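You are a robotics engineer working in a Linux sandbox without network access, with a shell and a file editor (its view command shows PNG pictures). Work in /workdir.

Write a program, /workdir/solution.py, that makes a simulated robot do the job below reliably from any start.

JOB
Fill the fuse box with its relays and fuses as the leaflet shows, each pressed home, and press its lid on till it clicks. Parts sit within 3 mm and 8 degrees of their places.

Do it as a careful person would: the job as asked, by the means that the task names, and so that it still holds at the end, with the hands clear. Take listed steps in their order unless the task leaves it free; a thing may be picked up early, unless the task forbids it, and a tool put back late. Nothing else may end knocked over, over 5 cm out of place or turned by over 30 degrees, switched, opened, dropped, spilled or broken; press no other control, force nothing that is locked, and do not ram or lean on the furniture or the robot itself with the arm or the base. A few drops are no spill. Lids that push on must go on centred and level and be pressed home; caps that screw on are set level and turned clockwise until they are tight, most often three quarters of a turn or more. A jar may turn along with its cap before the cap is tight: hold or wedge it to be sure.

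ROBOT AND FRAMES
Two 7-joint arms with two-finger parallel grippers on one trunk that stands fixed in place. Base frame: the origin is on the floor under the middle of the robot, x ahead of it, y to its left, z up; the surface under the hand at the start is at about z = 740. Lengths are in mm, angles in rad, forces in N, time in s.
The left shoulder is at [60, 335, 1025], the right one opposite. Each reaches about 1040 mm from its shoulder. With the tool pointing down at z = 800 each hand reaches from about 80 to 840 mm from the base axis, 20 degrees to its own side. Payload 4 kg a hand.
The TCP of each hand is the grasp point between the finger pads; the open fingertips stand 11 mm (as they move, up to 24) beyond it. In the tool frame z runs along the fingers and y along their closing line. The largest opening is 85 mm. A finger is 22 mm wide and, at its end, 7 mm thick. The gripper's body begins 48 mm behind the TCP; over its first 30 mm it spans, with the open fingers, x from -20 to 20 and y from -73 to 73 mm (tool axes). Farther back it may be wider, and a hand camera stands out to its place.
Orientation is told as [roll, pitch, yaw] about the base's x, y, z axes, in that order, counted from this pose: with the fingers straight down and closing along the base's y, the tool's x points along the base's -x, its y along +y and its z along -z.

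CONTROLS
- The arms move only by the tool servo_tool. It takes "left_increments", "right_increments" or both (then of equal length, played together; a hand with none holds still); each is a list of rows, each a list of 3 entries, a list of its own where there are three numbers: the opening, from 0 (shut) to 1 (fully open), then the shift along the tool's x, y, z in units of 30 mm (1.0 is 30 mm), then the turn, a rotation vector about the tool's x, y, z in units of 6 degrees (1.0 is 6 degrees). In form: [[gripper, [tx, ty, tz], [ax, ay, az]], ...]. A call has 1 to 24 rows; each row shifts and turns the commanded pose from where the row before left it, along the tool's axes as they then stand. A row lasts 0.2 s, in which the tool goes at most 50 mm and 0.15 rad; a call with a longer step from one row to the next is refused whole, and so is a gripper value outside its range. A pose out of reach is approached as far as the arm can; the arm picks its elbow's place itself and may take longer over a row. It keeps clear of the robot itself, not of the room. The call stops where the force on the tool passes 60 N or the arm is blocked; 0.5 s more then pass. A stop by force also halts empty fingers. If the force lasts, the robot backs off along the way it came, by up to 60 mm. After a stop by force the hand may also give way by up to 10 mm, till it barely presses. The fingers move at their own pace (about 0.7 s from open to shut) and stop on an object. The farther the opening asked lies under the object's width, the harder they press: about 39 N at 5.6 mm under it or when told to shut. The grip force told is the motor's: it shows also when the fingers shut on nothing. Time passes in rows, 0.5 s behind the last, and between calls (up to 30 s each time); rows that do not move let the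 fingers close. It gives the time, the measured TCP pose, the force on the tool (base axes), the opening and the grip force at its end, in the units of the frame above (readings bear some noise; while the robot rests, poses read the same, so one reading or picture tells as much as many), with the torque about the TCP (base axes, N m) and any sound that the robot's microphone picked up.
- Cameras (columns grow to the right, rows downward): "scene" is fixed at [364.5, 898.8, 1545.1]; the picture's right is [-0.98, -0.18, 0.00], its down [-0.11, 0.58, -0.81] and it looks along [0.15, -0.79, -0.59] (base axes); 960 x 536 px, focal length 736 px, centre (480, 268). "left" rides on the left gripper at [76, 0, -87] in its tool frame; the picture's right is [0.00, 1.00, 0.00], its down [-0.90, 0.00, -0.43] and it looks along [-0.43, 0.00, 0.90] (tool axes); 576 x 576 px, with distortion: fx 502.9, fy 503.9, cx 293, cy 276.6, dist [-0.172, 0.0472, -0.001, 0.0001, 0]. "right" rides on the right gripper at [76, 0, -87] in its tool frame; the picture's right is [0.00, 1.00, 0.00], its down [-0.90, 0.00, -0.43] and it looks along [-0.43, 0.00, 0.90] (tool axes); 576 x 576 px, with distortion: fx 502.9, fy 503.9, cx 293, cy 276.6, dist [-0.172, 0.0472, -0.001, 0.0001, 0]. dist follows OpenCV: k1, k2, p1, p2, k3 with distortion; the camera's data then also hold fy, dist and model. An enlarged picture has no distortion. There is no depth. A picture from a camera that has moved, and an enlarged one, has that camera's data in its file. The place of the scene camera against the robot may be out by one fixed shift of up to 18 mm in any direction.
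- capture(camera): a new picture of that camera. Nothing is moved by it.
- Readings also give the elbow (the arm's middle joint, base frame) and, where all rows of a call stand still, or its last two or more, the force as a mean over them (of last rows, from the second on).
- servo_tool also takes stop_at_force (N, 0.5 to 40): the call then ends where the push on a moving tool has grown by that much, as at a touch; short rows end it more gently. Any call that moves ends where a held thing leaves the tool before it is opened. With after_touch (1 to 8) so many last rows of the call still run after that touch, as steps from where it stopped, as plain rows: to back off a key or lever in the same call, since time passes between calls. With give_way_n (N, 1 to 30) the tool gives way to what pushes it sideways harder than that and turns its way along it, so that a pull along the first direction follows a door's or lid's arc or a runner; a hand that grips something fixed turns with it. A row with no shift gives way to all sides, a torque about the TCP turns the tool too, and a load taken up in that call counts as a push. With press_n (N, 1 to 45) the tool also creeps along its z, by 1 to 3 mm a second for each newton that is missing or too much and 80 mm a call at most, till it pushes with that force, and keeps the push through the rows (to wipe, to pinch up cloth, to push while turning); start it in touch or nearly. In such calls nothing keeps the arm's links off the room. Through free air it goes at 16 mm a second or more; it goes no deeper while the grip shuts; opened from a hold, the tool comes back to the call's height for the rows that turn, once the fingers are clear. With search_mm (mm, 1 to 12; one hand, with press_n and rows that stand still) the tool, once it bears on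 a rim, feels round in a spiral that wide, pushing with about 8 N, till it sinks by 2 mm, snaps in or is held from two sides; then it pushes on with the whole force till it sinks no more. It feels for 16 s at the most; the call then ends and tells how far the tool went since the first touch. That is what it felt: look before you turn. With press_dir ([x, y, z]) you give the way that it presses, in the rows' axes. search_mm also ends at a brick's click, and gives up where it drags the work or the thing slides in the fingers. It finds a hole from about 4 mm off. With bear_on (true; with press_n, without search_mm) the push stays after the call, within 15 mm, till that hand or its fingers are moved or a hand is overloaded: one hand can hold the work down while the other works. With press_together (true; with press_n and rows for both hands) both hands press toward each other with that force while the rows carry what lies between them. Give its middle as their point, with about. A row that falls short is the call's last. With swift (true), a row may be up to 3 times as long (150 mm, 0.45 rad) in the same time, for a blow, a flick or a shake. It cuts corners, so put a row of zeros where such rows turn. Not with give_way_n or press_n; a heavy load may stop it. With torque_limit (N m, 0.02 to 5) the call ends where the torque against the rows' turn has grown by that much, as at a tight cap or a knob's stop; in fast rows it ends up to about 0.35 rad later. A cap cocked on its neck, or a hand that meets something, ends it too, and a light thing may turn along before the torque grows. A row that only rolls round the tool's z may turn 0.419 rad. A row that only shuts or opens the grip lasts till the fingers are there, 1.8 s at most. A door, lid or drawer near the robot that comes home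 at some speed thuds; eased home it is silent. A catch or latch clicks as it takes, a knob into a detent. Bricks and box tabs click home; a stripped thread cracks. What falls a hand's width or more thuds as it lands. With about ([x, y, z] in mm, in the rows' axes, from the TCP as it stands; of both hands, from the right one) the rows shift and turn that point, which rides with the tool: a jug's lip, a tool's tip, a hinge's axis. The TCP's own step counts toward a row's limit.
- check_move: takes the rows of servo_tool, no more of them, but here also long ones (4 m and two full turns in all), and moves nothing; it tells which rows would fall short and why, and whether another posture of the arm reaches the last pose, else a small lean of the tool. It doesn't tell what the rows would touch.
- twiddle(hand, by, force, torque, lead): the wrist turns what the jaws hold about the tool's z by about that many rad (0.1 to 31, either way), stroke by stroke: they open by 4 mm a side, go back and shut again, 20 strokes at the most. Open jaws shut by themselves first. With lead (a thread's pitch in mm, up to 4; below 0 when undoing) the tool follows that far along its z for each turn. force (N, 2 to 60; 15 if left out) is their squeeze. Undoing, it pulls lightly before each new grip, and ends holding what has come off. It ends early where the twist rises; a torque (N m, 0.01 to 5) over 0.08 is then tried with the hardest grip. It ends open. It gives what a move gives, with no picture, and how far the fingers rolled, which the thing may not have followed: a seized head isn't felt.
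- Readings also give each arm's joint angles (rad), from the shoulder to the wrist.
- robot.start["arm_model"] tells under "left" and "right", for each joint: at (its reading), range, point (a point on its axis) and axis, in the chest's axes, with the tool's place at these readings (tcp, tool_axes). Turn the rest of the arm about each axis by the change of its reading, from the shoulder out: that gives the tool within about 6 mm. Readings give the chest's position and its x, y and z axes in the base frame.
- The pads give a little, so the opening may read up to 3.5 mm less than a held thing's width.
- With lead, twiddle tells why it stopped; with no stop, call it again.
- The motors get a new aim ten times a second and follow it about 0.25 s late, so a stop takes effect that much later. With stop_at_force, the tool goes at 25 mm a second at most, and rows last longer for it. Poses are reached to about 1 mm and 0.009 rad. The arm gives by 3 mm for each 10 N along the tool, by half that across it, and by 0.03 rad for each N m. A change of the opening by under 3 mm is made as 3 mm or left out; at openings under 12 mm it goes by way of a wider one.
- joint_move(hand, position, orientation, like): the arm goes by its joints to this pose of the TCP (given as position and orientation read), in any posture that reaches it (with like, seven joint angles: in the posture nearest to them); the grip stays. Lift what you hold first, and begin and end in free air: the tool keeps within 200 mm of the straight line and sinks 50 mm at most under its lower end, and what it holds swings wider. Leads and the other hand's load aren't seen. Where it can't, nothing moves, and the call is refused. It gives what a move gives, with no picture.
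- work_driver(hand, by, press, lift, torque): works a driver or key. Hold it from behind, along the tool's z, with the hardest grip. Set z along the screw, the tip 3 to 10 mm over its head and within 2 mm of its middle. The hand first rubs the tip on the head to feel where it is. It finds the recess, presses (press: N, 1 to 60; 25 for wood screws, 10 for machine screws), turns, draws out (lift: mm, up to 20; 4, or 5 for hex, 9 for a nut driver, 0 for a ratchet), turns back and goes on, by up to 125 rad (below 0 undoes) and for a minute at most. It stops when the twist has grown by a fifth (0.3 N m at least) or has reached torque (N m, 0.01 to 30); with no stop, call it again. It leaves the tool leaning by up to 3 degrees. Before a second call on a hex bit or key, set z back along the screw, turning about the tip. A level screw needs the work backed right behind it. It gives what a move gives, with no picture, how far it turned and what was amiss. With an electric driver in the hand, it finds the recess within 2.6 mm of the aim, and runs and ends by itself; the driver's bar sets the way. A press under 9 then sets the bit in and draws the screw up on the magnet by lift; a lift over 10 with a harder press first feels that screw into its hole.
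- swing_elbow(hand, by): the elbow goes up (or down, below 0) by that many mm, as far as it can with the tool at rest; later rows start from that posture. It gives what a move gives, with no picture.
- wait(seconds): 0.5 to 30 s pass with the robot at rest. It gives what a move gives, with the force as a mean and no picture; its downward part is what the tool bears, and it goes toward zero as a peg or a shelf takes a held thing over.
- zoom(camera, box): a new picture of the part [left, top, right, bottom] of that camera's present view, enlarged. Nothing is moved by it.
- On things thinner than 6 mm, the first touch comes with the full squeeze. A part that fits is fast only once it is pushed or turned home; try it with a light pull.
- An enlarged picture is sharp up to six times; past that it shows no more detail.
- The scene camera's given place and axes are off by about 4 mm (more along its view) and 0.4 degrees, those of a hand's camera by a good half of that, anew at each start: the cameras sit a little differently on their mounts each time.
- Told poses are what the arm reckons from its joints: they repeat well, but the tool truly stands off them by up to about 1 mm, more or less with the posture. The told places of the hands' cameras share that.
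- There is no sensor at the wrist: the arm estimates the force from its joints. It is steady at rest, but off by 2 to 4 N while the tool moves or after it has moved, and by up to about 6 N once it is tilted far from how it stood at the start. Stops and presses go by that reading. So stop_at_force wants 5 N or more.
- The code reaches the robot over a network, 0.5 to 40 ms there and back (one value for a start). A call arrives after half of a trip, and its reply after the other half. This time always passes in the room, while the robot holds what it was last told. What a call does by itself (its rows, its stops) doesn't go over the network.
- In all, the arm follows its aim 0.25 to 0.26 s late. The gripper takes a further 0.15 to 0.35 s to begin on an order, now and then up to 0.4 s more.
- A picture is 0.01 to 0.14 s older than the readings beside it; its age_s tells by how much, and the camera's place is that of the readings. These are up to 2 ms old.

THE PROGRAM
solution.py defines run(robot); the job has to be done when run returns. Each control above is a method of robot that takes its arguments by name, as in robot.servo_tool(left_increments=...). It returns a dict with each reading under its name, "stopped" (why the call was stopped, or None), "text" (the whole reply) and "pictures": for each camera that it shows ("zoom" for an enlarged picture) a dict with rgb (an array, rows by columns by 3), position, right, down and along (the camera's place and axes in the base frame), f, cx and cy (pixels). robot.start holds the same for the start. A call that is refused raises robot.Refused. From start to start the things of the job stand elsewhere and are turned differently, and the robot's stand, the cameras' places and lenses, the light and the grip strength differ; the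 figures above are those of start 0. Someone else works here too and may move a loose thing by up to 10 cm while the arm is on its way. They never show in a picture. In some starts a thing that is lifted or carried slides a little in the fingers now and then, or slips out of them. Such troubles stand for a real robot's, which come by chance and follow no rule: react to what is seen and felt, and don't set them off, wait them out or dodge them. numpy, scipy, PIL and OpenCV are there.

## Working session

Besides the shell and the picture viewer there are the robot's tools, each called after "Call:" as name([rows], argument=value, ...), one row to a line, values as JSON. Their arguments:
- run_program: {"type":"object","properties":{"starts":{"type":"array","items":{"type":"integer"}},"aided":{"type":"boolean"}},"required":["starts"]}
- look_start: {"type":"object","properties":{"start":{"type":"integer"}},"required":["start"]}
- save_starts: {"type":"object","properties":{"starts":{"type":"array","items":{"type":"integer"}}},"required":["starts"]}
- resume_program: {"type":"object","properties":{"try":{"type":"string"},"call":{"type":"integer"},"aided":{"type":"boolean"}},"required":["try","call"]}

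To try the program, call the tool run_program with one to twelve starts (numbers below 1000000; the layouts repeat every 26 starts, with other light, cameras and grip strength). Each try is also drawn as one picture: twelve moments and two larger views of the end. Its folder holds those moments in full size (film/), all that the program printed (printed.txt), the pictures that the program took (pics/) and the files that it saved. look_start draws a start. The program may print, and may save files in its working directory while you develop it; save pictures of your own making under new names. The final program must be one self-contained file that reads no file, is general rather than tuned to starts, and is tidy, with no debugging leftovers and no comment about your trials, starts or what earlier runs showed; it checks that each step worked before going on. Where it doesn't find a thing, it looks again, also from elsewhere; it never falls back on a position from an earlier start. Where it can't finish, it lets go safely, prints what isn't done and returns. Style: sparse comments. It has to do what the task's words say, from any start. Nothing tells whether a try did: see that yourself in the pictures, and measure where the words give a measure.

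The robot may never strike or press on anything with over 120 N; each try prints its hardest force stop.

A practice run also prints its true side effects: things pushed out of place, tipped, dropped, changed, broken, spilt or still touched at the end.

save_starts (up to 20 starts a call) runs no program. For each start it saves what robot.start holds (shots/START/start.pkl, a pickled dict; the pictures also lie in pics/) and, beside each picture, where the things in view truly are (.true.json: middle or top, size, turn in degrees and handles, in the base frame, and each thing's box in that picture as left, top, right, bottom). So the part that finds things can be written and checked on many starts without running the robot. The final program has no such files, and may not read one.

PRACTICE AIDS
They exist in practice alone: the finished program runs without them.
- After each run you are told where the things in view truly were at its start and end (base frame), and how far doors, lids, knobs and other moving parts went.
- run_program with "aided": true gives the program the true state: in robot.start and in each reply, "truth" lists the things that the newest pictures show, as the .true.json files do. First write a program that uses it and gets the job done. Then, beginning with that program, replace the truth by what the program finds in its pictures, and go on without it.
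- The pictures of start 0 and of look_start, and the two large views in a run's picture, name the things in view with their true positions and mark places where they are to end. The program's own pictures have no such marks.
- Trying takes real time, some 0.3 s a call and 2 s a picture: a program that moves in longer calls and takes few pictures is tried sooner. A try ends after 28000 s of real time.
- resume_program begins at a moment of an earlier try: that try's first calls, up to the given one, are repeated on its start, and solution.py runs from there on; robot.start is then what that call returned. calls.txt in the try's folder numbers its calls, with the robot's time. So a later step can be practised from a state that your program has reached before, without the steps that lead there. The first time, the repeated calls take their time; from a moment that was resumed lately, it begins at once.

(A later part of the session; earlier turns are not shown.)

View /workdir/view/tips.jpg

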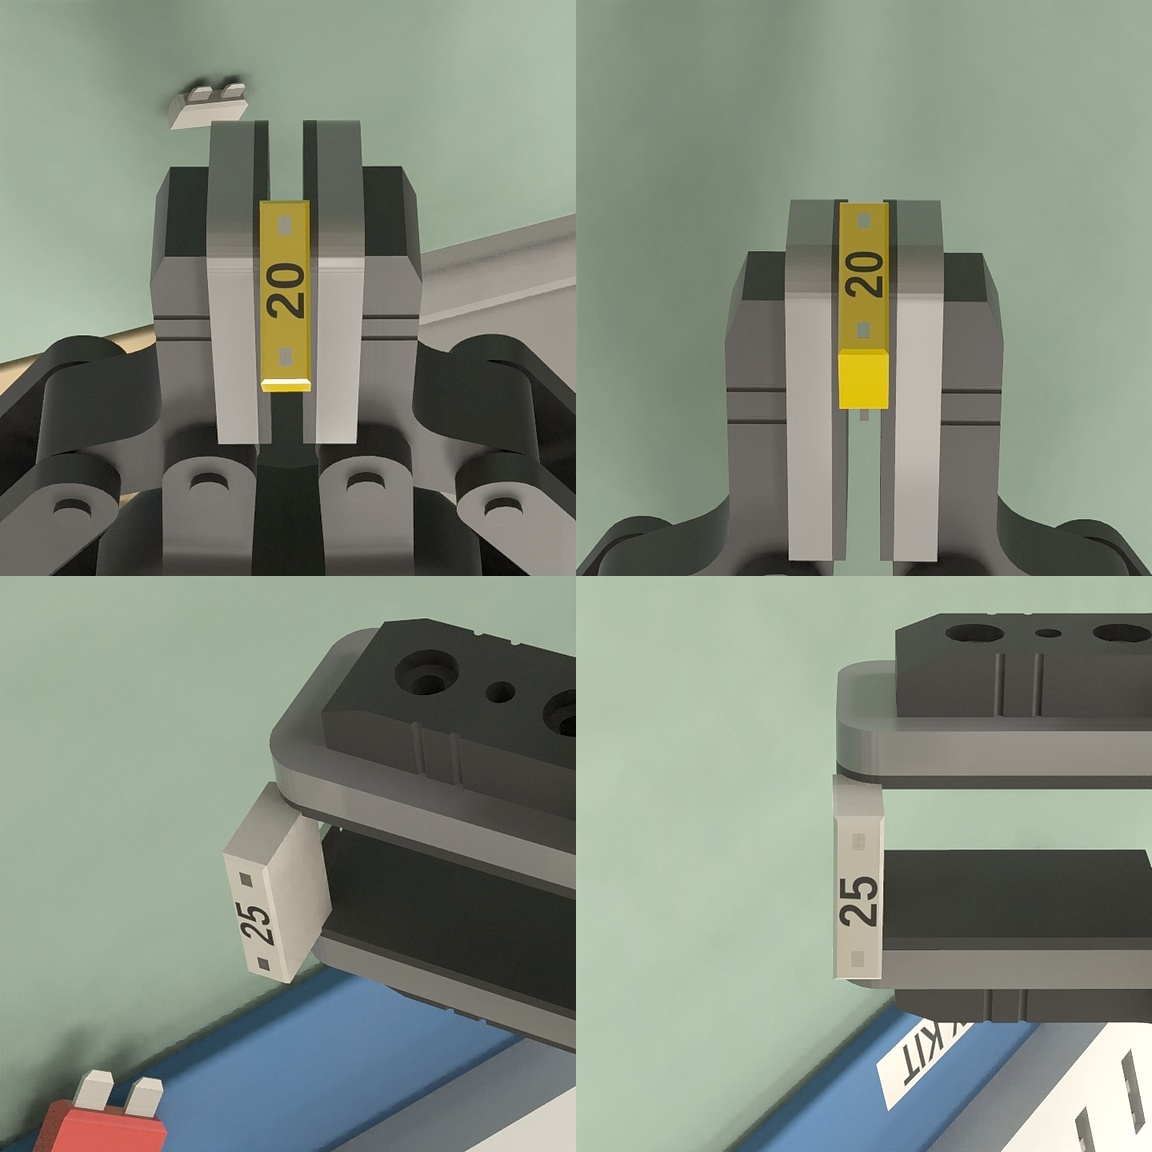

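```bash
cd /workdir; ls; ls src dev runs; wc -l src/*.py; cat dev/mk.sh
```

```text
dev
pics
runs
shots
solution.py
src
start0
tools_sheet.py
view
dev:
all.sh
ba0.py
base0.py
base1.py
brief.sh
c1.py
cal.py
dbg.py
e1.py
e10.py
e2.py
e3.py
e4.py
e5.py
e6.py
e7.py
e8.py
e9.py
ed.py
g1.py
g2.py
ins.sh
j1.py
k1.py
lib.py
m1.py
m2.py
main.py
mk.sh
obs0.pkl
own1.py
p1.py
q1.py
q2.py
q3.py
r1.py
r2.py
s1.py
sheet.py
snap.py
sol0.pkl
stub.py
truth.py

runs:
002_start1
004_start0
005_start0
006_start0
007_start0
008_start0
009_start0
010_start0
011_start0
012_start0
013_start0
014_start0
015_start0
016_start0
016_start14
016_start21
016_start8
017_start0
017_start1
017_start10
017_start11
017_start2
017_start3
017_start4
017_start5
017_start6
017_start7
017_start8
017_start9
018_start12
018_start13
018_start14
018_start15
018_start16
018_start17
018_start18
018_start19
018_start20
018_start21
018_start23
018_start24
019_start0
019_start1
019_start4
019_start9
020_start0
020_start1
020_start19
020_start4
020_start8
020_start9
021_start0
021_start10
021_start11
021_start12
021_start13
021_start14
021_start15
021_start2
021_start3
021_start5
021_start6
021_start7
022_start15
022_start16
022_start17
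022_start18
022_start20
023_start0
023_start1
023_start13
023_start15
023_start19
023_start21
023_start22
023_start25
023_start4
023_start7
023_start8
023_start9
024_start7
025_start19
025_start4

src:
a_geometry.py
b_arm.py
c_view.py
d_box.py
e_parts.py
f_scene.py
g_plan.py
h_job.py
   155 src/a_geometry.py
   240 src/b_arm.py
   108 src/c_view.py
   130 src/d_box.py
   314 src/e_parts.py
   248 src/f_scene.py
   236 src/g_plan.py
   568 src/h_job.py
  1999 total
cd /workdir; cat src/*.py dev/dbg.py dev/main.py > solution.py; python -c "import ast;ast.parse(open('solution.py').read())"; python -m pyflakes solution.py 2>/dev/null | head
```

```bash
cd /workdir; cat src/a_geometry.py src/b_arm.py
```

```text
"""Fills the fuse box with its relays and fuses and presses its lid on."""
import itertools
from dataclasses import dataclass, field
from functools import cache, cached_property, partial

import cv2
import numpy as np
from scipy import ndimage
from scipy.spatial.transform import Rotation

X, Y, Z = np.eye(3)


# ---------------------------------------------------------------- geometry

def unit(v):
    v = np.asarray(v, float)
    return v / np.maximum(np.linalg.norm(v, axis=-1, keepdims=True), 1e-12)


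def turn(vector):
    return Rotation.from_rotvec(vector).as_matrix()


def spin(axis, degrees):
    return turn(np.multiply.outer(np.radians(degrees), axis))


def turn_of(R):
    return Rotation.from_matrix(R).as_rotvec()


def angle(a, b):
    return np.degrees(np.arccos(np.clip(np.sum(unit(a) * unit(b), -1), -1, 1)))


def swing(a, b):
    """The least rotation that takes direction a to direction b."""
    return turn(unit(np.cross(a, b)) * np.radians(angle(a, b))[..., None])


def levelling(R):
    """The least rotation that sets one of these axes upright."""
    up = R[:, np.abs(R[2]).argmax()]
    return swing(up * np.sign(up[2]), Z)


def frame(z, x):
    z = unit(z)
    y = unit(np.cross(z, x))
    return np.stack([np.cross(y, z), y, z], -1)


@dataclass(eq=False)
class Pose:
    """One pose, or many along the first axis."""
    p: np.ndarray
    R: np.ndarray = field(default_factory=lambda: np.eye(3))

    def __post_init__(self):
        many = np.broadcast_shapes(np.shape(self.p)[:-1], np.shape(self.R)[:-2])
        self.p, self.R = np.zeros((*many, 3)) + self.p, np.zeros((*many, 3, 3)) + self.R

    def __call__(self, points):
        return np.asarray(points, float) @ self.R.T + self.p

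    def __matmul__(self, other):
        return Pose(np.einsum("...ij,...j", self.R, other.p) + self.p, self.R @ other.R)

    def __add__(self, shift):
        return Pose(self.p + shift, self.R)

    def __getitem__(self, which):
        return Pose(self.p[which], self.R[which])

    def inverse(self):
        return Pose(-np.einsum("...ji,...j", self.R, self.p), np.swapaxes(self.R, -1, -2))

    def back(self, distance):
        return self + self.R[..., 2] * -distance

    def nudged(self, step):
        return Pose(self.p + step[:3], turn(step[3:]) @ self.R)

    def turned(self, R, centre):
        return Pose(centre, R) @ (self + -centre)


def stack(poses):
    return Pose([pose.p for pose in poses], [pose.R for pose in poses])


def degrees_between(R, other):
    return np.degrees(np.arccos(np.clip((np.sum(R * other, (-1, -2)) - 1) / 2, -1, 1)))


DOWN = np.diag([-1.0, 1.0, -1.0])
CORNERS = np.array(list(itertools.product((-1.0, 1.0), repeat=3)))


@dataclass
class Block:
    pose: Pose
    half: np.ndarray

    def corners(self):
        return self.pose(CORNERS * self.half)

    def at(self, pose):
        return Block(pose @ self.pose, self.half)

    def grown(self, margin):
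        return Block(self.pose, self.half + margin)

    def distance(self, points):
        over = np.abs((points - self.pose.p) @ self.pose.R) - self.half
        return np.linalg.norm(np.maximum(over, 0), axis=-1) + np.minimum(over.max(-1), 0)

    def hit(self, origin, rays):
        """How far along each ray the block begins; infinite where the ray misses it."""
        start, enter, leave = (origin - self.pose.p) @ self.pose.R, -np.inf, np.inf
        for k in range(3):
            slope = rays @ self.pose.R[:, k] + 1e-12
            a, b = (-self.half[k] - start[k]) / slope, (self.half[k] - start[k]) / slope
            enter, leave = np.maximum(enter, np.minimum(a, b)), np.minimum(leave, np.maximum(a, b))
        return np.where((enter < leave) & (leave > 0), enter, np.inf)


def block(x, y, z):
    limits = np.array([x, y, z], float)
    return Block(Pose(limits.mean(1)), np.abs(limits[:, 1] - limits[:, 0]) / 2)


def hidden(origin, points, blocks, slack=0.5):
    far = np.linalg.norm(points - origin, axis=-1)
    rays = (points - origin) / far[..., None]
    return np.any([b.hit(origin, rays) < far - slack for b in blocks] + [far < 0], 0)


def in_batches(function, poses, size=400):
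    return np.concatenate([function(poses[k:k + size]) for k in range(0, len(poses.p), size)])


def gap(first, second, poses):
    """At least how far apart two sets of upright blocks are, with the second set at each of these poses."""
    if len(poses.p) > 400:
        return in_batches(partial(gap, first, second), poses)
    own = np.swapaxes(poses.R, 1, 2)
    axes = np.concatenate([0 * own + np.eye(3), own, np.cross(np.eye(3)[:, None], own[:, None]).reshape(-1, 9, 3)], 1)
    axes = unit(axes + 1e-7)
    (middle, radius), (other, reach) = (
        [(along @ np.array([b.pose.p for b in blocks]).T + shift).astype(np.float32),
         (np.abs(along) @ np.array([b.half for b in blocks]).T).astype(np.float32)]
        for blocks, along, shift in ((first, axes, 0), (second, axes @ poses.R, axes @ poses.p[..., None])))
    return (np.abs(middle[..., None] - other[:, :, None]) - radius[..., None] - reach[:, :, None]).max(1).min((1, 2))


# ---------------------------------------------------------------- arms

UPPER_ARM, FOREARM, HAND = 420.8, 314.3, 309.4
CAMERA = Pose([76, 0, -87], frame([-0.43, 0, 0.903], Y))


class Trouble(Exception):
    """A step did not work."""


class Stuck(Trouble):
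    """The fingers cannot get at a part."""


def tip_reach(opening):
    return np.sqrt(57.15 ** 2 - (opening / 2 - 5.5) ** 2) - 33.15


def fingers(opening):
    """Pad, backing, knuckle and link of each finger, in the tool frame."""
    tip, gap = tip_reach(opening), opening / 2
    shapes = [(11, gap, gap + 7.5, tip - 37.5, tip), (7.5, gap + 7.5, gap + 14.5, tip - 40, tip - 6),
              (15, gap, gap + 34, tip - 60, tip - 41), (18, max(gap - 14, 0), 73, -80, tip - 50)]
    return [block((-x, x), (side * y0, side * y1), (z0, z1)) for x, y0, y1, z0, z1 in shapes for side in (-1, 1)]


HAND_BODY = [block((-20, 20), (-43, 43), (-100, -48)), block((-46, 46), (-46, 46), (-310, -100)),
             block((20, 100), (-21, 21), (-118, -82)), block((-56, -20), (-22, 22), (-122, -82)),
             block((35, 83), (-48, 48), (-172, -134))]


class Linkage:
    """An arm's joints, to rehearse its moves with: left to itself it turns them as little as it can."""

    def __init__(self, model, chest, side):
        self.side, self.at, self.axes = side, np.array(model["at"]), unit(model["axis"])
        self.points, (self.low, self.high) = np.array(model["point"]) + chest, np.array(model["range"]).T
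        self.tool = Pose(np.add(model["tcp"], chest), Rotation.from_matrix(np.transpose(model["tool_axes"])).as_matrix())

    def place(self, joints):
        """For rows of joint angles: the tool's poses, the Jacobians and the joints' places."""
        turns = turn(((joints - self.at).T[..., None] * self.axes[:, None]).reshape(-1, 3)).reshape(7, -1, 3, 3)
        p, R, axes, points = 0, np.eye(3), [], []
        for axis, point, own in zip(self.axes, self.points, turns):
            p, R = p + R @ point, R @ own
            axes.append(R @ axis)
            points.append(p + 0 * axes[-1])
            p = p - R @ point
        tools, axes, points = Pose(p, R) @ self.tool, np.stack(axes, 1), np.stack(points, 1)
        return tools, np.dstack([np.cross(axes, tools.p[:, None] - points) / 1000, axes]), points

    def follow(self, joints, goal):
        tools, jacobians, _ = self.place(joints)
        miss = np.c_[(goal.p - tools.p) / 1000, turn_of(goal.R @ tools.R.transpose(0, 2, 1))]
        step = jacobians @ np.linalg.solve(jacobians.transpose(0, 2, 1) @ jacobians + 1e-4 * np.eye(6), miss[..., None])
        return np.clip(joints + step[..., 0].clip(-0.5, 0.5), self.low, self.high)

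    def elbow(self, joints):
        """The elbow's places, and by how many degrees it is swung outward from its highest."""
        _, shoulder, _, elbow, _, wrist, _ = self.place(joints)[2].transpose(1, 0, 2)
        out = unit(np.cross(Z, wrist - shoulder)) * self.side
        up = np.cross(unit(wrist - shoulder), out) * self.side
        return elbow, np.degrees(np.arctan2(np.sum((elbow - shoulder) * out, 1), np.sum((elbow - shoulder) * up, 1)))

    def unease(self, joints):
        """0 for an easy posture, 1 at a joint's stop, with the wrist straight or with the elbow far out."""
        (elbow, swivel), free = self.elbow(joints), np.minimum(joints - self.low, self.high - joints).min(1)
        return np.max([(0.35 - free) / 0.31, (0.5 - joints[:, 5]) / 0.4, (self.side * elbow[:, 1] - 520) / 110,
                       (swivel - 45) / 60, np.minimum((22 - swivel) / 30, 0.6 - swivel / 150)], 0).clip(0, 2)

    def swings(self, joints):
        """The postures that a swing of the elbow can lead to, and how far it rises for each."""
        tool, (elbow, swivel) = self.place(joints[None])[0][0], self.elbow(joints[None])
        aims = np.array([14, 32, 50] if swivel[0] > 0 else [-10, -30])
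        swung = np.tile(joints, (len(aims), 1))
        for _ in range(9):
            idle, now = np.linalg.svd(self.place(swung)[1])[0][..., -1], self.elbow(swung)[1]
            rate = (self.elbow(swung + 0.01 * idle)[1] - now) / 0.01
            swung = self.follow(swung + idle * np.clip((aims - now) / (rate + 1e-9), -0.3, 0.3)[:, None], tool)
        rises = self.elbow(swung)[0][:, 2] - elbow[0, 2]
        return swung[np.abs(rises) > 12], rises[np.abs(rises) > 12]

    def rehearse(self, joints, poses, swinging=False):
        """The worst unease on the way through the poses, and where and how far the elbow is best swung for that."""
        plans, postures, costs, worst = [{}], np.array([joints]), np.zeros(1), np.zeros(1)
        for k, pose in enumerate(poses):
            best = costs.argmin()
            for posture, rise in zip(*self.swings(postures[best])) if swinging and k % 5 == 0 else ():
                plans.append({**plans[best], k: rise})
                postures, costs, worst = np.vstack([postures, posture]), np.r_[costs, costs[best] + 1], np.r_[worst, worst[best]]
            postures = self.follow(self.follow(postures, pose), pose)
            unease = self.unease(postures)
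            costs, worst = costs + unease ** 4 * (1 + 6 * (k == len(poses) - 1)), np.maximum(worst, unease)
        if costs[0] > 1.3 and not swinging:
            return self.rehearse(joints, poses, True)
        return worst[costs.argmin()], plans[costs.argmin()]


class Arm:
    def __init__(self, rig, name):
        self.rig, self.name = rig, name
        self.side = 1 if name == "left" else -1
        self.shoulder = np.array([60.0, 335.0 * self.side, 1025.0])
        self.linkage = Linkage(rig.state["arm_model"][name], rig.state["chest position"], self.side)
        self.aim, self.opening, self.emptied = self.pose, 85.0, False
        self.mount_error, self.cast = np.zeros(6), np.ones(3, np.float32)

    def read(self, what):
        return self.rig.state[f"{self.name}_{what}"]

    @property
    def pose(self):
        return Pose(self.read("position"), Rotation.from_euler("xyz", self.read("orientation")).as_matrix() @ DOWN)

    @property
    def width(self):
        return self.read("width")

    def hand(self):
        return fingers(self.width) + HAND_BODY

    def posture(self, p, R):
        """With the elbow in its usual place: the span from shoulder to wrist and the wrist's twist, bend and roll."""
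        z = R[..., 2]
        line = p - HAND * z - self.shoulder
        span, along = np.linalg.norm(line, axis=-1), unit(line)
        foot = np.minimum((UPPER_ARM ** 2 - FOREARM ** 2 + span ** 2) / (2 * span), UPPER_ARM - 1)
        out = unit(np.cross(np.cross(along, [0, 0.6 * self.side, 1]), along))
        forearm = line - along * foot[..., None] - out * np.sqrt(UPPER_ARM ** 2 - foot ** 2)[..., None]
        hinge = unit(np.cross(forearm, z))
        roll = np.arctan2(-np.sum(hinge * R[..., 0], -1), -np.sum(hinge * R[..., 1], -1))
        return span, angle(hinge, np.cross(out, along)), angle(forearm, z), roll

    def strain(self, p, R):
        """0 for an easy pose, 1 and more for one out of reach."""
        span, twist, bend, roll = self.posture(p, R)
        return np.clip(np.max([(span - 690) / 36, (340 - span) / 60, (twist - 110) / 50, (bend - 98) / 14, (34 - bend) / 18,
                               (np.abs(roll) - 2.5) / 0.45], 0), 0, None)

    def within_reach(self, pose):
        wrist = pose.back(HAND).p - self.shoulder
        return pose + unit(wrist * [1, 1, 0]) * min(712 - np.linalg.norm(wrist), 0)

    def route(self, goals, step=45):
        """Poses from here through the goals, rolling the way round that the wrist allows."""
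        poses, wrist = [self.pose], self.side * self.read("joint angles")[6]
        for goal in goals:
            start = poses[-1]
            lean = turn_of(swing(start.R[:, 2], goal.R[:, 2]))
            roll = turn_of((turn(lean) @ start.R).T @ goal.R)[2]

            def between(count):
                t = np.arange(1, count + 1) / count
                return Pose(start.p + np.outer(t, goal.p - start.p), turn(np.outer(t, lean)) @ start.R @ turn(np.outer(t * roll, Z)))

            wrist = np.unwrap(np.r_[wrist, self.posture(between(30).p, between(30).R)[3]])[-1]
            if abs(wrist) > np.pi + 0.1:
                roll, wrist = roll - 2 * np.pi * np.sign(wrist), wrist - 2 * np.pi * np.sign(wrist)
            count = int(max(np.linalg.norm(goal.p - start.p) / step, np.hypot(np.linalg.norm(lean), roll) / 0.14)) + 1
            poses += list(between(count))
        return poses[1:]

    def play(self, poses, **options):
        """Runs the hand through poses from where it was last aimed; tells whether it got to the end."""
        steps = [a.inverse() @ b for a, b in zip([self.aim] + poses, poses)]
        rows = [[float(self.opening / 85), (s.p / 30).tolist(), (turn_of(s.R) / np.radians(6)).tolist()] for s in steps]
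        self.aim = poses[-1]
        for first in range(0, len(rows), 24):
            state = self.rig.call("servo_tool", **{f"{self.name}_increments": rows[first:first + 24]}, **options)
            self.emptied |= "left the tool" in str(state["stopped"])
            if state["stopped"] or any("out of reach" in key for key in state):
                self.aim = self.pose
                return False
        return True

    def move(self, *goals, step=45, **options):
        self.aim = self.pose
        return self.play(self.route(goals, step) + [goals[-1]] * (1 + (step > 20)), **options)

    def glide(self, poses, swings):
        """Runs the hand through poses, swinging the elbow before some of them."""
        self.aim, cuts = self.pose, sorted({0, *swings})
        for first, last in zip(cuts, cuts[1:] + [None]):
            if first in swings and self.rig.call("swing_elbow", hand=self.name, by=float(swings[first]))["stopped"]:
                return False
            if not self.play((poses + poses[-1:] * 2)[first:last]):
                return False
        return True

    def push(self, distance, force):
        """Pushes straight down till the force is reached, then takes the push off again."""
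        way = unit(0.3 * self.pose.R[:, 2] - Z)  # the arm gives more along the tool than across it
        if self.move(self.pose + way * distance, step=2, stop_at_force=force):
            self.play([self.pose])

    def feel_in(self, force):
        """Feels about under a downward push; tells whether the held thing has found a way in."""
        self.play([self.aim] * 2, press_n=force, search_mm=4, press_dir=(self.aim.R.T @ -Z).tolist())
        return "sank" in str(self.rig.state["stopped"])

    def swing_to(self, pose):
        """Goes by the joints, into the usual posture; tells whether there was a way."""
        _, _, bend, roll = self.posture(pose.p, pose.R)
        try:
            self.rig.call("joint_move", hand=self.name, position=pose.p.tolist(),
                          orientation=Rotation.from_matrix(pose.R @ DOWN).as_euler("xyz").tolist(),
                          like=[-0.5, 0.65, -1.1, 1.45, 0.5, float(np.radians(bend)), float(self.side * roll)])
        except self.rig.robot.Refused:
            return False
        return True

    def grip(self, opening):
        self.opening = opening
        self.play([self.aim])

    def look(self, point=None, radius=None):
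        """A picture from this hand's camera, enlarged about a point if one is given."""
        box = [0, 0, 576, 576]
        if point is not None:
            v = (self.pose @ CAMERA).inverse()(point)
            xy = v[:2] / v[2]
            half = np.clip(503 * radius / v[2], 48, 288)
            centre = np.clip([293, 277] + 503 * xy * (1 - 0.16 * xy @ xy), half, 576 - half)
            box = [*(centre - half), *(centre + half)]
        reply = self.rig.robot.zoom(camera=self.name, box=[float(b) for b in box])
        return View(reply["pictures"]["zoom"], self)


class Rig:
    def __init__(self, robot):
        self.robot, self.state = robot, robot.start
        self.left, self.right = Arm(self, "left"), Arm(self, "right")
        self.heard = False

    def call(self, control, **arguments):
        self.state = getattr(self.robot, control)(**arguments)
        self.heard |= any(sound in str(self.state.get("heard")) for sound in ("snap", "click"))
        return self.state
```

```bash
cd /workdir; cat src/c_view.py src/d_box.py
```

```text
# ---------------------------------------------------------------- pictures

def sample(image, pixels):
    flat = np.asarray(pixels, np.float32).reshape(-1, 2)
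    padded = np.resize(flat, (len(flat) // 1024 + 1, 1024, 2))
    values = cv2.remap(image, padded, None, cv2.INTER_LINEAR, borderMode=cv2.BORDER_REPLICATE)
    return values.reshape(-1, *image.shape[2:])[:len(flat)].reshape(*np.shape(pixels)[:-1], *image.shape[2:])


class View:
    def __init__(self, picture, arm):
        self.arm, self.rgb = arm, picture["rgb"]
        self.f, self.centre = picture["f"], np.array([picture["cx"], picture["cy"]]) - 0.5
        self.size = self.rgb.shape[0]
        self.tool = arm.pose
        self.fingers = [b.at(self.tool) for b in fingers(arm.width)]
        self.place()

    def place(self):
        self.camera = self.tool @ CAMERA @ Pose(self.arm.mount_error[:3], turn(self.arm.mount_error[3:]))

    @cached_property
    def open(self):
        """The part of the picture that the hand's own fingers leave free."""
        mask = np.zeros((self.size, self.size), np.uint8)
        mask[3:-3, 3:-3] = 1
        return mask * (1 - self.cover([b.grown(1) for b in self.fingers]))

    def cover(self, blocks):
        mask = np.zeros((self.size, self.size), np.uint8)
        for b in blocks:
            pixels = np.clip(self.project(b.corners()), -3e4, 3e4)
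            cv2.fillConvexPoly(mask, cv2.convexHull(np.round(pixels * 8).astype(np.int32)), 1, shift=3)
        return mask

    def project(self, points):
        v = (points - self.camera.p) @ self.camera.R
        return self.centre + self.f * v[..., :2] / np.maximum(v[..., 2:], 1e-3)

    def rays(self, pixels):
        xy = (np.asarray(pixels, float) - self.centre) / self.f
        return unit(np.concatenate([xy, np.ones_like(xy[..., :1])], -1) @ self.camera.R.T)

    def window(self, shape):
        """The rectangle of the picture that a block may cover, and the rays through it."""
        corners = shape.corners()
        pixels = self.project(corners)
        if ((corners - self.camera.p) @ self.camera.R[:, 2]).min() < 1:
            pixels = np.array([[0, 0], [self.size, self.size]])
        (left, top), (right, bottom) = (np.clip(ends, 0, self.size).astype(int) for ends in (pixels.min(0), pixels.max(0) + 2))
        return np.s_[top:bottom, left:right], self.rays(np.mgrid[left:right, top:bottom].T)

    def on_level(self, pixels, height):
        rays = self.rays(pixels)
        return self.camera.p + rays * (height - self.camera.p[2]) / np.minimum(rays[..., 2:], -1e-3)

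    def scale(self, point):
        """Pixels to the millimetre at a point."""
        return self.f / np.maximum((point - self.camera.p) @ self.camera.R[:, 2], 1)

    def shows(self, points, screens=()):
        return (sample(self.open, self.project(points)) > 0) & ~hidden(self.camera.p, points, screens)

    def edges(self, points, along, reach, bright=None):
        """Seeks edges within reach (mm) of points: gives each one's pixel, way across and contrast."""
        pixels = self.project(points)
        way = unit(self.project(points + 0.1 * along) - pixels)
        across = way[:, ::-1] * [-1, 1]
        span = max(2.0, reach * self.scale(points.mean(0)))
        steps = np.linspace(-span - 1, span + 1, 2 * int(min(span * 1.5, 24)) + 5)
        line = pixels[:, None] + across[:, None] * steps[:, None]
        tones = np.sqrt(cv2.GaussianBlur(self.rgb.astype(np.float32), (0, 0), 0.8) + 10)
        profile = np.mean([sample(tones, line + k * way[:, None]) for k in (-1.5, 0, 1.5)], 0)
        slope = profile[:, 2:] - profile[:, :-2]
        if bright is None:
            slope = np.linalg.norm(slope, axis=-1)
        else:
            sense = np.sign(np.sum((self.project(points + 0.1 * bright) - pixels) * across, -1))
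            slope = np.maximum(slope.max(-1) * (sense[:, None] > 0), -slope.min(-1) * (sense[:, None] < 0)).clip(0)
        steps, rows = steps[1:-1], np.arange(len(points))
        peaks = slope[:, 1:-1] * (slope[:, 1:-1] >= np.maximum(slope[:, :-2], slope[:, 2:]))
        best = 1 + np.argmax(np.sqrt(peaks) * np.exp(-0.5 * (steps[1:-1] / span) ** 2), 1)
        a, b, c = (slope[rows, best + k] for k in (-1, 0, 1))
        offset = steps[best] + (steps[1] - steps[0]) * np.clip(0.5 * (a - c) / np.minimum(a - 2 * b + c, -1e-6), -1, 1)
        return pixels + across * offset[:, None], way, peaks[rows, best - 1]

    def planes(self, pixels, way):
        return unit(np.cross(self.rays(pixels), self.rays(pixels + way)))


def view_pose(target, azimuth, incline, distance, roll=0.0):
    """The tool pose whose camera faces the target, which shows above the fingers."""
    ray = spin(Z, azimuth) @ spin(Y, -incline) @ -Z
    R = frame(ray, spin(Z, azimuth) @ Y) @ spin(Z, roll) @ spin(X, -7)
    return Pose(target - distance * ray, R) @ CAMERA.inverse()


def solve(jacobian, misses, weights, prior_misses, prior_spread):
    """One weighted least-squares step with a Gaussian prior."""
    stiffness = np.diag(1 / np.square(prior_spread)) if np.ndim(prior_spread) == 1 else np.linalg.inv(prior_spread)
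    weighted = jacobian.T * weights
    return -np.linalg.solve(weighted @ jacobian + stiffness, weighted @ misses + stiffness @ prior_misses)


def gap_between(pose, other):
    return np.r_[pose.p - other.p, turn_of(pose.R @ other.R.T)]


# ---------------------------------------------------------------- the kit

# Kit frame: the middle of the fuse box's top, x to the rear. Rectangles are given by middle and size.
BOX_TOP, HOLDER_LEVEL, BOARD_LEVEL, TABLE_LEVEL = 784.0, -19.0, -36.0, -44.0
MARKS = ([(-60.5, y, 3.5, 14) for y in range(-75, 76, 25)] + [(-13, y, 1.8, 12) for y in (-76, 76)]
         + [(27.5, y, 1.8, 22) for y in (-66, -22, 22, 66)])
POCKETS = ([(64.3, y, 24, 20) for y in (168, 218, 268, 318)] + [(6.25, y, 10, 30) for y in (248, 286, 324)]
           + [(6.25, y, 20, 10.5) for y in (166, 206)])
SMALL_POCKETS = [(-51.7, y, 20, 6) for y in range(160, 329, 28)]
BOARD = block((-104, 115), (-352.5, 352.5), (TABLE_LEVEL, BOARD_LEVEL))
BOARD_LABEL = block((-101.5, -89.5), (241, 346), (BOARD_LEVEL - 1, BOARD_LEVEL + 0.1))
HOLDER = block((-74, 88.5), (145, 345), (BOARD_LEVEL, HOLDER_LEVEL))
FUSE_BOX = [block((-65, 65), (-95, 95), (-10, 0)), block((-69, 69), (-99, 99), (BOARD_LEVEL, -10))]
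FITTINGS = ([block((53 * i, 76 * i), (84 * j, 107 * j), (BOARD_LEVEL, -28)) for i in (-1, 1) for j in (-1, 1)]
            + [block((69, 82), (-38, -24), (-27, -13))])


def outline(rectangles, level=0.0, pitch=1.5, bright=1):
    """Points on the edges of flat rectangles, with the way along each edge and the way to its bright side."""
    rows = []
    for x, y, dx, dy in rectangles:
        for inward, along, depth, length in ((X, Y, dx, dy), (Y, X, dy, dx)):
            count = int((length - 1.5) / pitch) + 1
            for side, s in itertools.product((-1, 1), (np.arange(count) - (count - 1) / 2) * pitch):
                rows.append([[x, y, level] + along * s - side * inward * depth / 2, along, side * bright * inward])
    return np.array(rows).transpose(1, 0, 2)


MARK_EDGES = outline(MARKS)
HOLDER_EDGES = np.hstack([outline(POCKETS, HOLDER_LEVEL, 4, -1),
                          outline([(*HOLDER.pose.p[:2], *2 * HOLDER.half[:2])], HOLDER_LEVEL, 6)])


def flatten(view, pose, x, y):
    """The picture laid out on the xy plane of a pose, and where it is in sight."""
    points = pose(np.stack(np.meshgrid(x, y, 0, indexing="ij"), -1)[:, :, 0])
    pixels = view.project(points)
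    return sample(view.rgb, pixels).astype(np.float32), sample(view.open, pixels) > 0


def mark_pattern(x, y):
    pattern = np.zeros((len(x), len(y)), np.float32)
    for mx, my, dx, dy in MARKS:
        pattern += np.outer(np.clip(dx / 2 + 0.5 - np.abs(x - mx), 0, 1), np.clip(dy / 2 + 0.5 - np.abs(y - my), 0, 1))
    return cv2.GaussianBlur(pattern, (0, 0), 1)


def match_box(view, guess, reach, turns=(0,), depths=(0,)):
    """Slides the pattern of marks over the picture: gives the likeness and the pose."""
    pattern = mark_pattern(np.arange(-64, 65), np.arange(-92, 93))
    found = []
    for degrees, depth in itertools.product(turns, depths):
        pose = Pose(guess.p + depth * unit(guess.p - view.camera.p), guess.R @ spin(Z, degrees))
        image, seen = flatten(view, pose, np.arange(-64 - reach, 65 + reach), np.arange(-92 - reach, 93 + reach))
        light = image.max(-1)
        light = np.where(seen, light, np.percentile(light, 25)).astype(np.float32)
        light = cv2.morphologyEx(light, cv2.MORPH_OPEN, np.ones((1, 9)))
        _, likeness, _, (j, i) = cv2.minMaxLoc(cv2.matchTemplate(light, pattern, cv2.TM_CCOEFF_NORMED))
        found.append((likeness, pose @ Pose([i - reach, j - reach, 0])))
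    return max(found, key=lambda f: f[0])


def sight(view, pose, edges, reach, screens=()):
    """The points of these edges that show clearly, and the planes (camera frame) in which they are seen."""
    points, along, bright = edges[:, view.shows(pose(edges[0]), screens)]
    if len(points) < 12:
        return np.zeros((0, 3)), np.zeros((0, 3))
    pixels, way, contrast = view.edges(pose(points), along @ pose.R.T, reach, bright @ pose.R.T)
    clear = contrast > 0.4 * np.median(contrast) + 0.2
    return points[clear], view.planes(pixels[clear], way[clear]) @ view.camera.R


def fit_edges(views, edges, guess, spread, reaches, screens=()):
    """The pose near the guess that puts the edges where the pictures show them, and the share that agrees."""
    pose = guess
    for reach in reaches:
        sightings = [sight(view, pose, edges, reach, screens) for view in views]
        points = np.vstack([s[0] for s in sightings])
        planes = np.vstack([s[1] @ view.camera.R.T for s, view in zip(sightings, views)])
        eyes = np.repeat([view.camera.p for view in views], [len(s[0]) for s in sightings], 0)
        for _ in range(3):
            world = pose(points)
            misses = np.sum(planes * (world - eyes), -1)
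            weights = 4 / (1 + (misses / (0.3 * reach)) ** 2)
            pose = pose.nudged(solve(np.c_[planes, np.cross(world - pose.p, planes)], misses, weights,
                                     gap_between(pose, guess), spread))
    return pose, np.sum(np.abs(misses) < 0.5 * reach) / edges.shape[1]


def calibrate(views, kit):
    """Finds the kit and how each camera sits on its mount from pictures of the marks and the holder."""
    edges = np.hstack([MARK_EDGES, HOLDER_EDGES])
    seen = {}
    for view in views:
        if view.shows(kit(MARK_EDGES[0])).mean() > 0.5 and angle(view.camera.p - kit.p, Z) < 52:
            guess = match_box(view, kit, 14, (-0.7, 0, 0.7), range(-8, 9, 2))[1]
            pose, share = fit_edges([view], MARK_EDGES, guess, np.r_[3, 3, 3, [0.02] * 3], (1.6, 1.2, 0.8))
            if share > 0.4:
                seen[view] = sight(view, pose, MARK_EDGES, 0.6)
    arms = sorted({view.arm for view in views}, key=lambda arm: arm.name)
    if any(sum(view.arm is arm for view in seen) < 2 for arm in arms):
        raise Trouble("the marks on the fuse box are not clear enough")
    level = Pose(kit.p, frame(Z, kit.R[:, 0]))
    spread = np.r_[50, 50, 0.25, 2e-4, 2e-4, 1, [1.4, 1.4, 3.5, 0.003, 0.003, 0.003] * len(arms)]
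    for reach in (9, 9, 3, 2, 1.5, 1, 1):
        rows, misses, weights = [], [], []
        for view in views:
            points, planes = seen.get(view, (np.zeros((0, 3)),) * 2)
            if reach < 9:
                more = sight(view, kit, edges if reach < 2 else HOLDER_EDGES, reach, [b.at(kit) for b in FUSE_BOX])
                points, planes = more if reach < 2 else (np.vstack([points, more[0]]), np.vstack([planes, more[1]]))
            world, planes, first = kit(points), planes @ view.camera.R.T, 6 + 6 * arms.index(view.arm)
            row = np.zeros((len(points), len(spread)))
            row[:, :6] = np.c_[planes, np.cross(world - kit.p, planes)]
            row[:, first:first + 6] = -np.c_[planes @ view.camera.R, np.cross(world - view.camera.p, planes) @ view.camera.R]
            rows.append(row)
            misses.append(np.sum(planes * (world - view.camera.p), -1))
            weights.append(60 / (100 + len(points)) / (1 + (misses[-1] / (0.6 * reach)) ** 2))
        mounts = [arm.mount_error for arm in arms]
        step = solve(np.vstack(rows), np.concatenate(misses), np.concatenate(weights),
                     np.concatenate([gap_between(kit, level)] + mounts), spread)
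        kit = kit.nudged(step[:6])
        for k, arm in enumerate(arms):
            arm.mount_error = arm.mount_error + step[6 + 6 * k:12 + 6 * k]
        for view in views:
            view.place()
    DEBUG("calibration", kit.p, turn_of(kit.R) * 1e3, [(a.name[0], a.mount_error * [1, 1, 1, 1e3, 1e3, 1e3]) for a in arms], np.array([np.median(abs(m)) for m in misses if len(m)]))
    return kit
```

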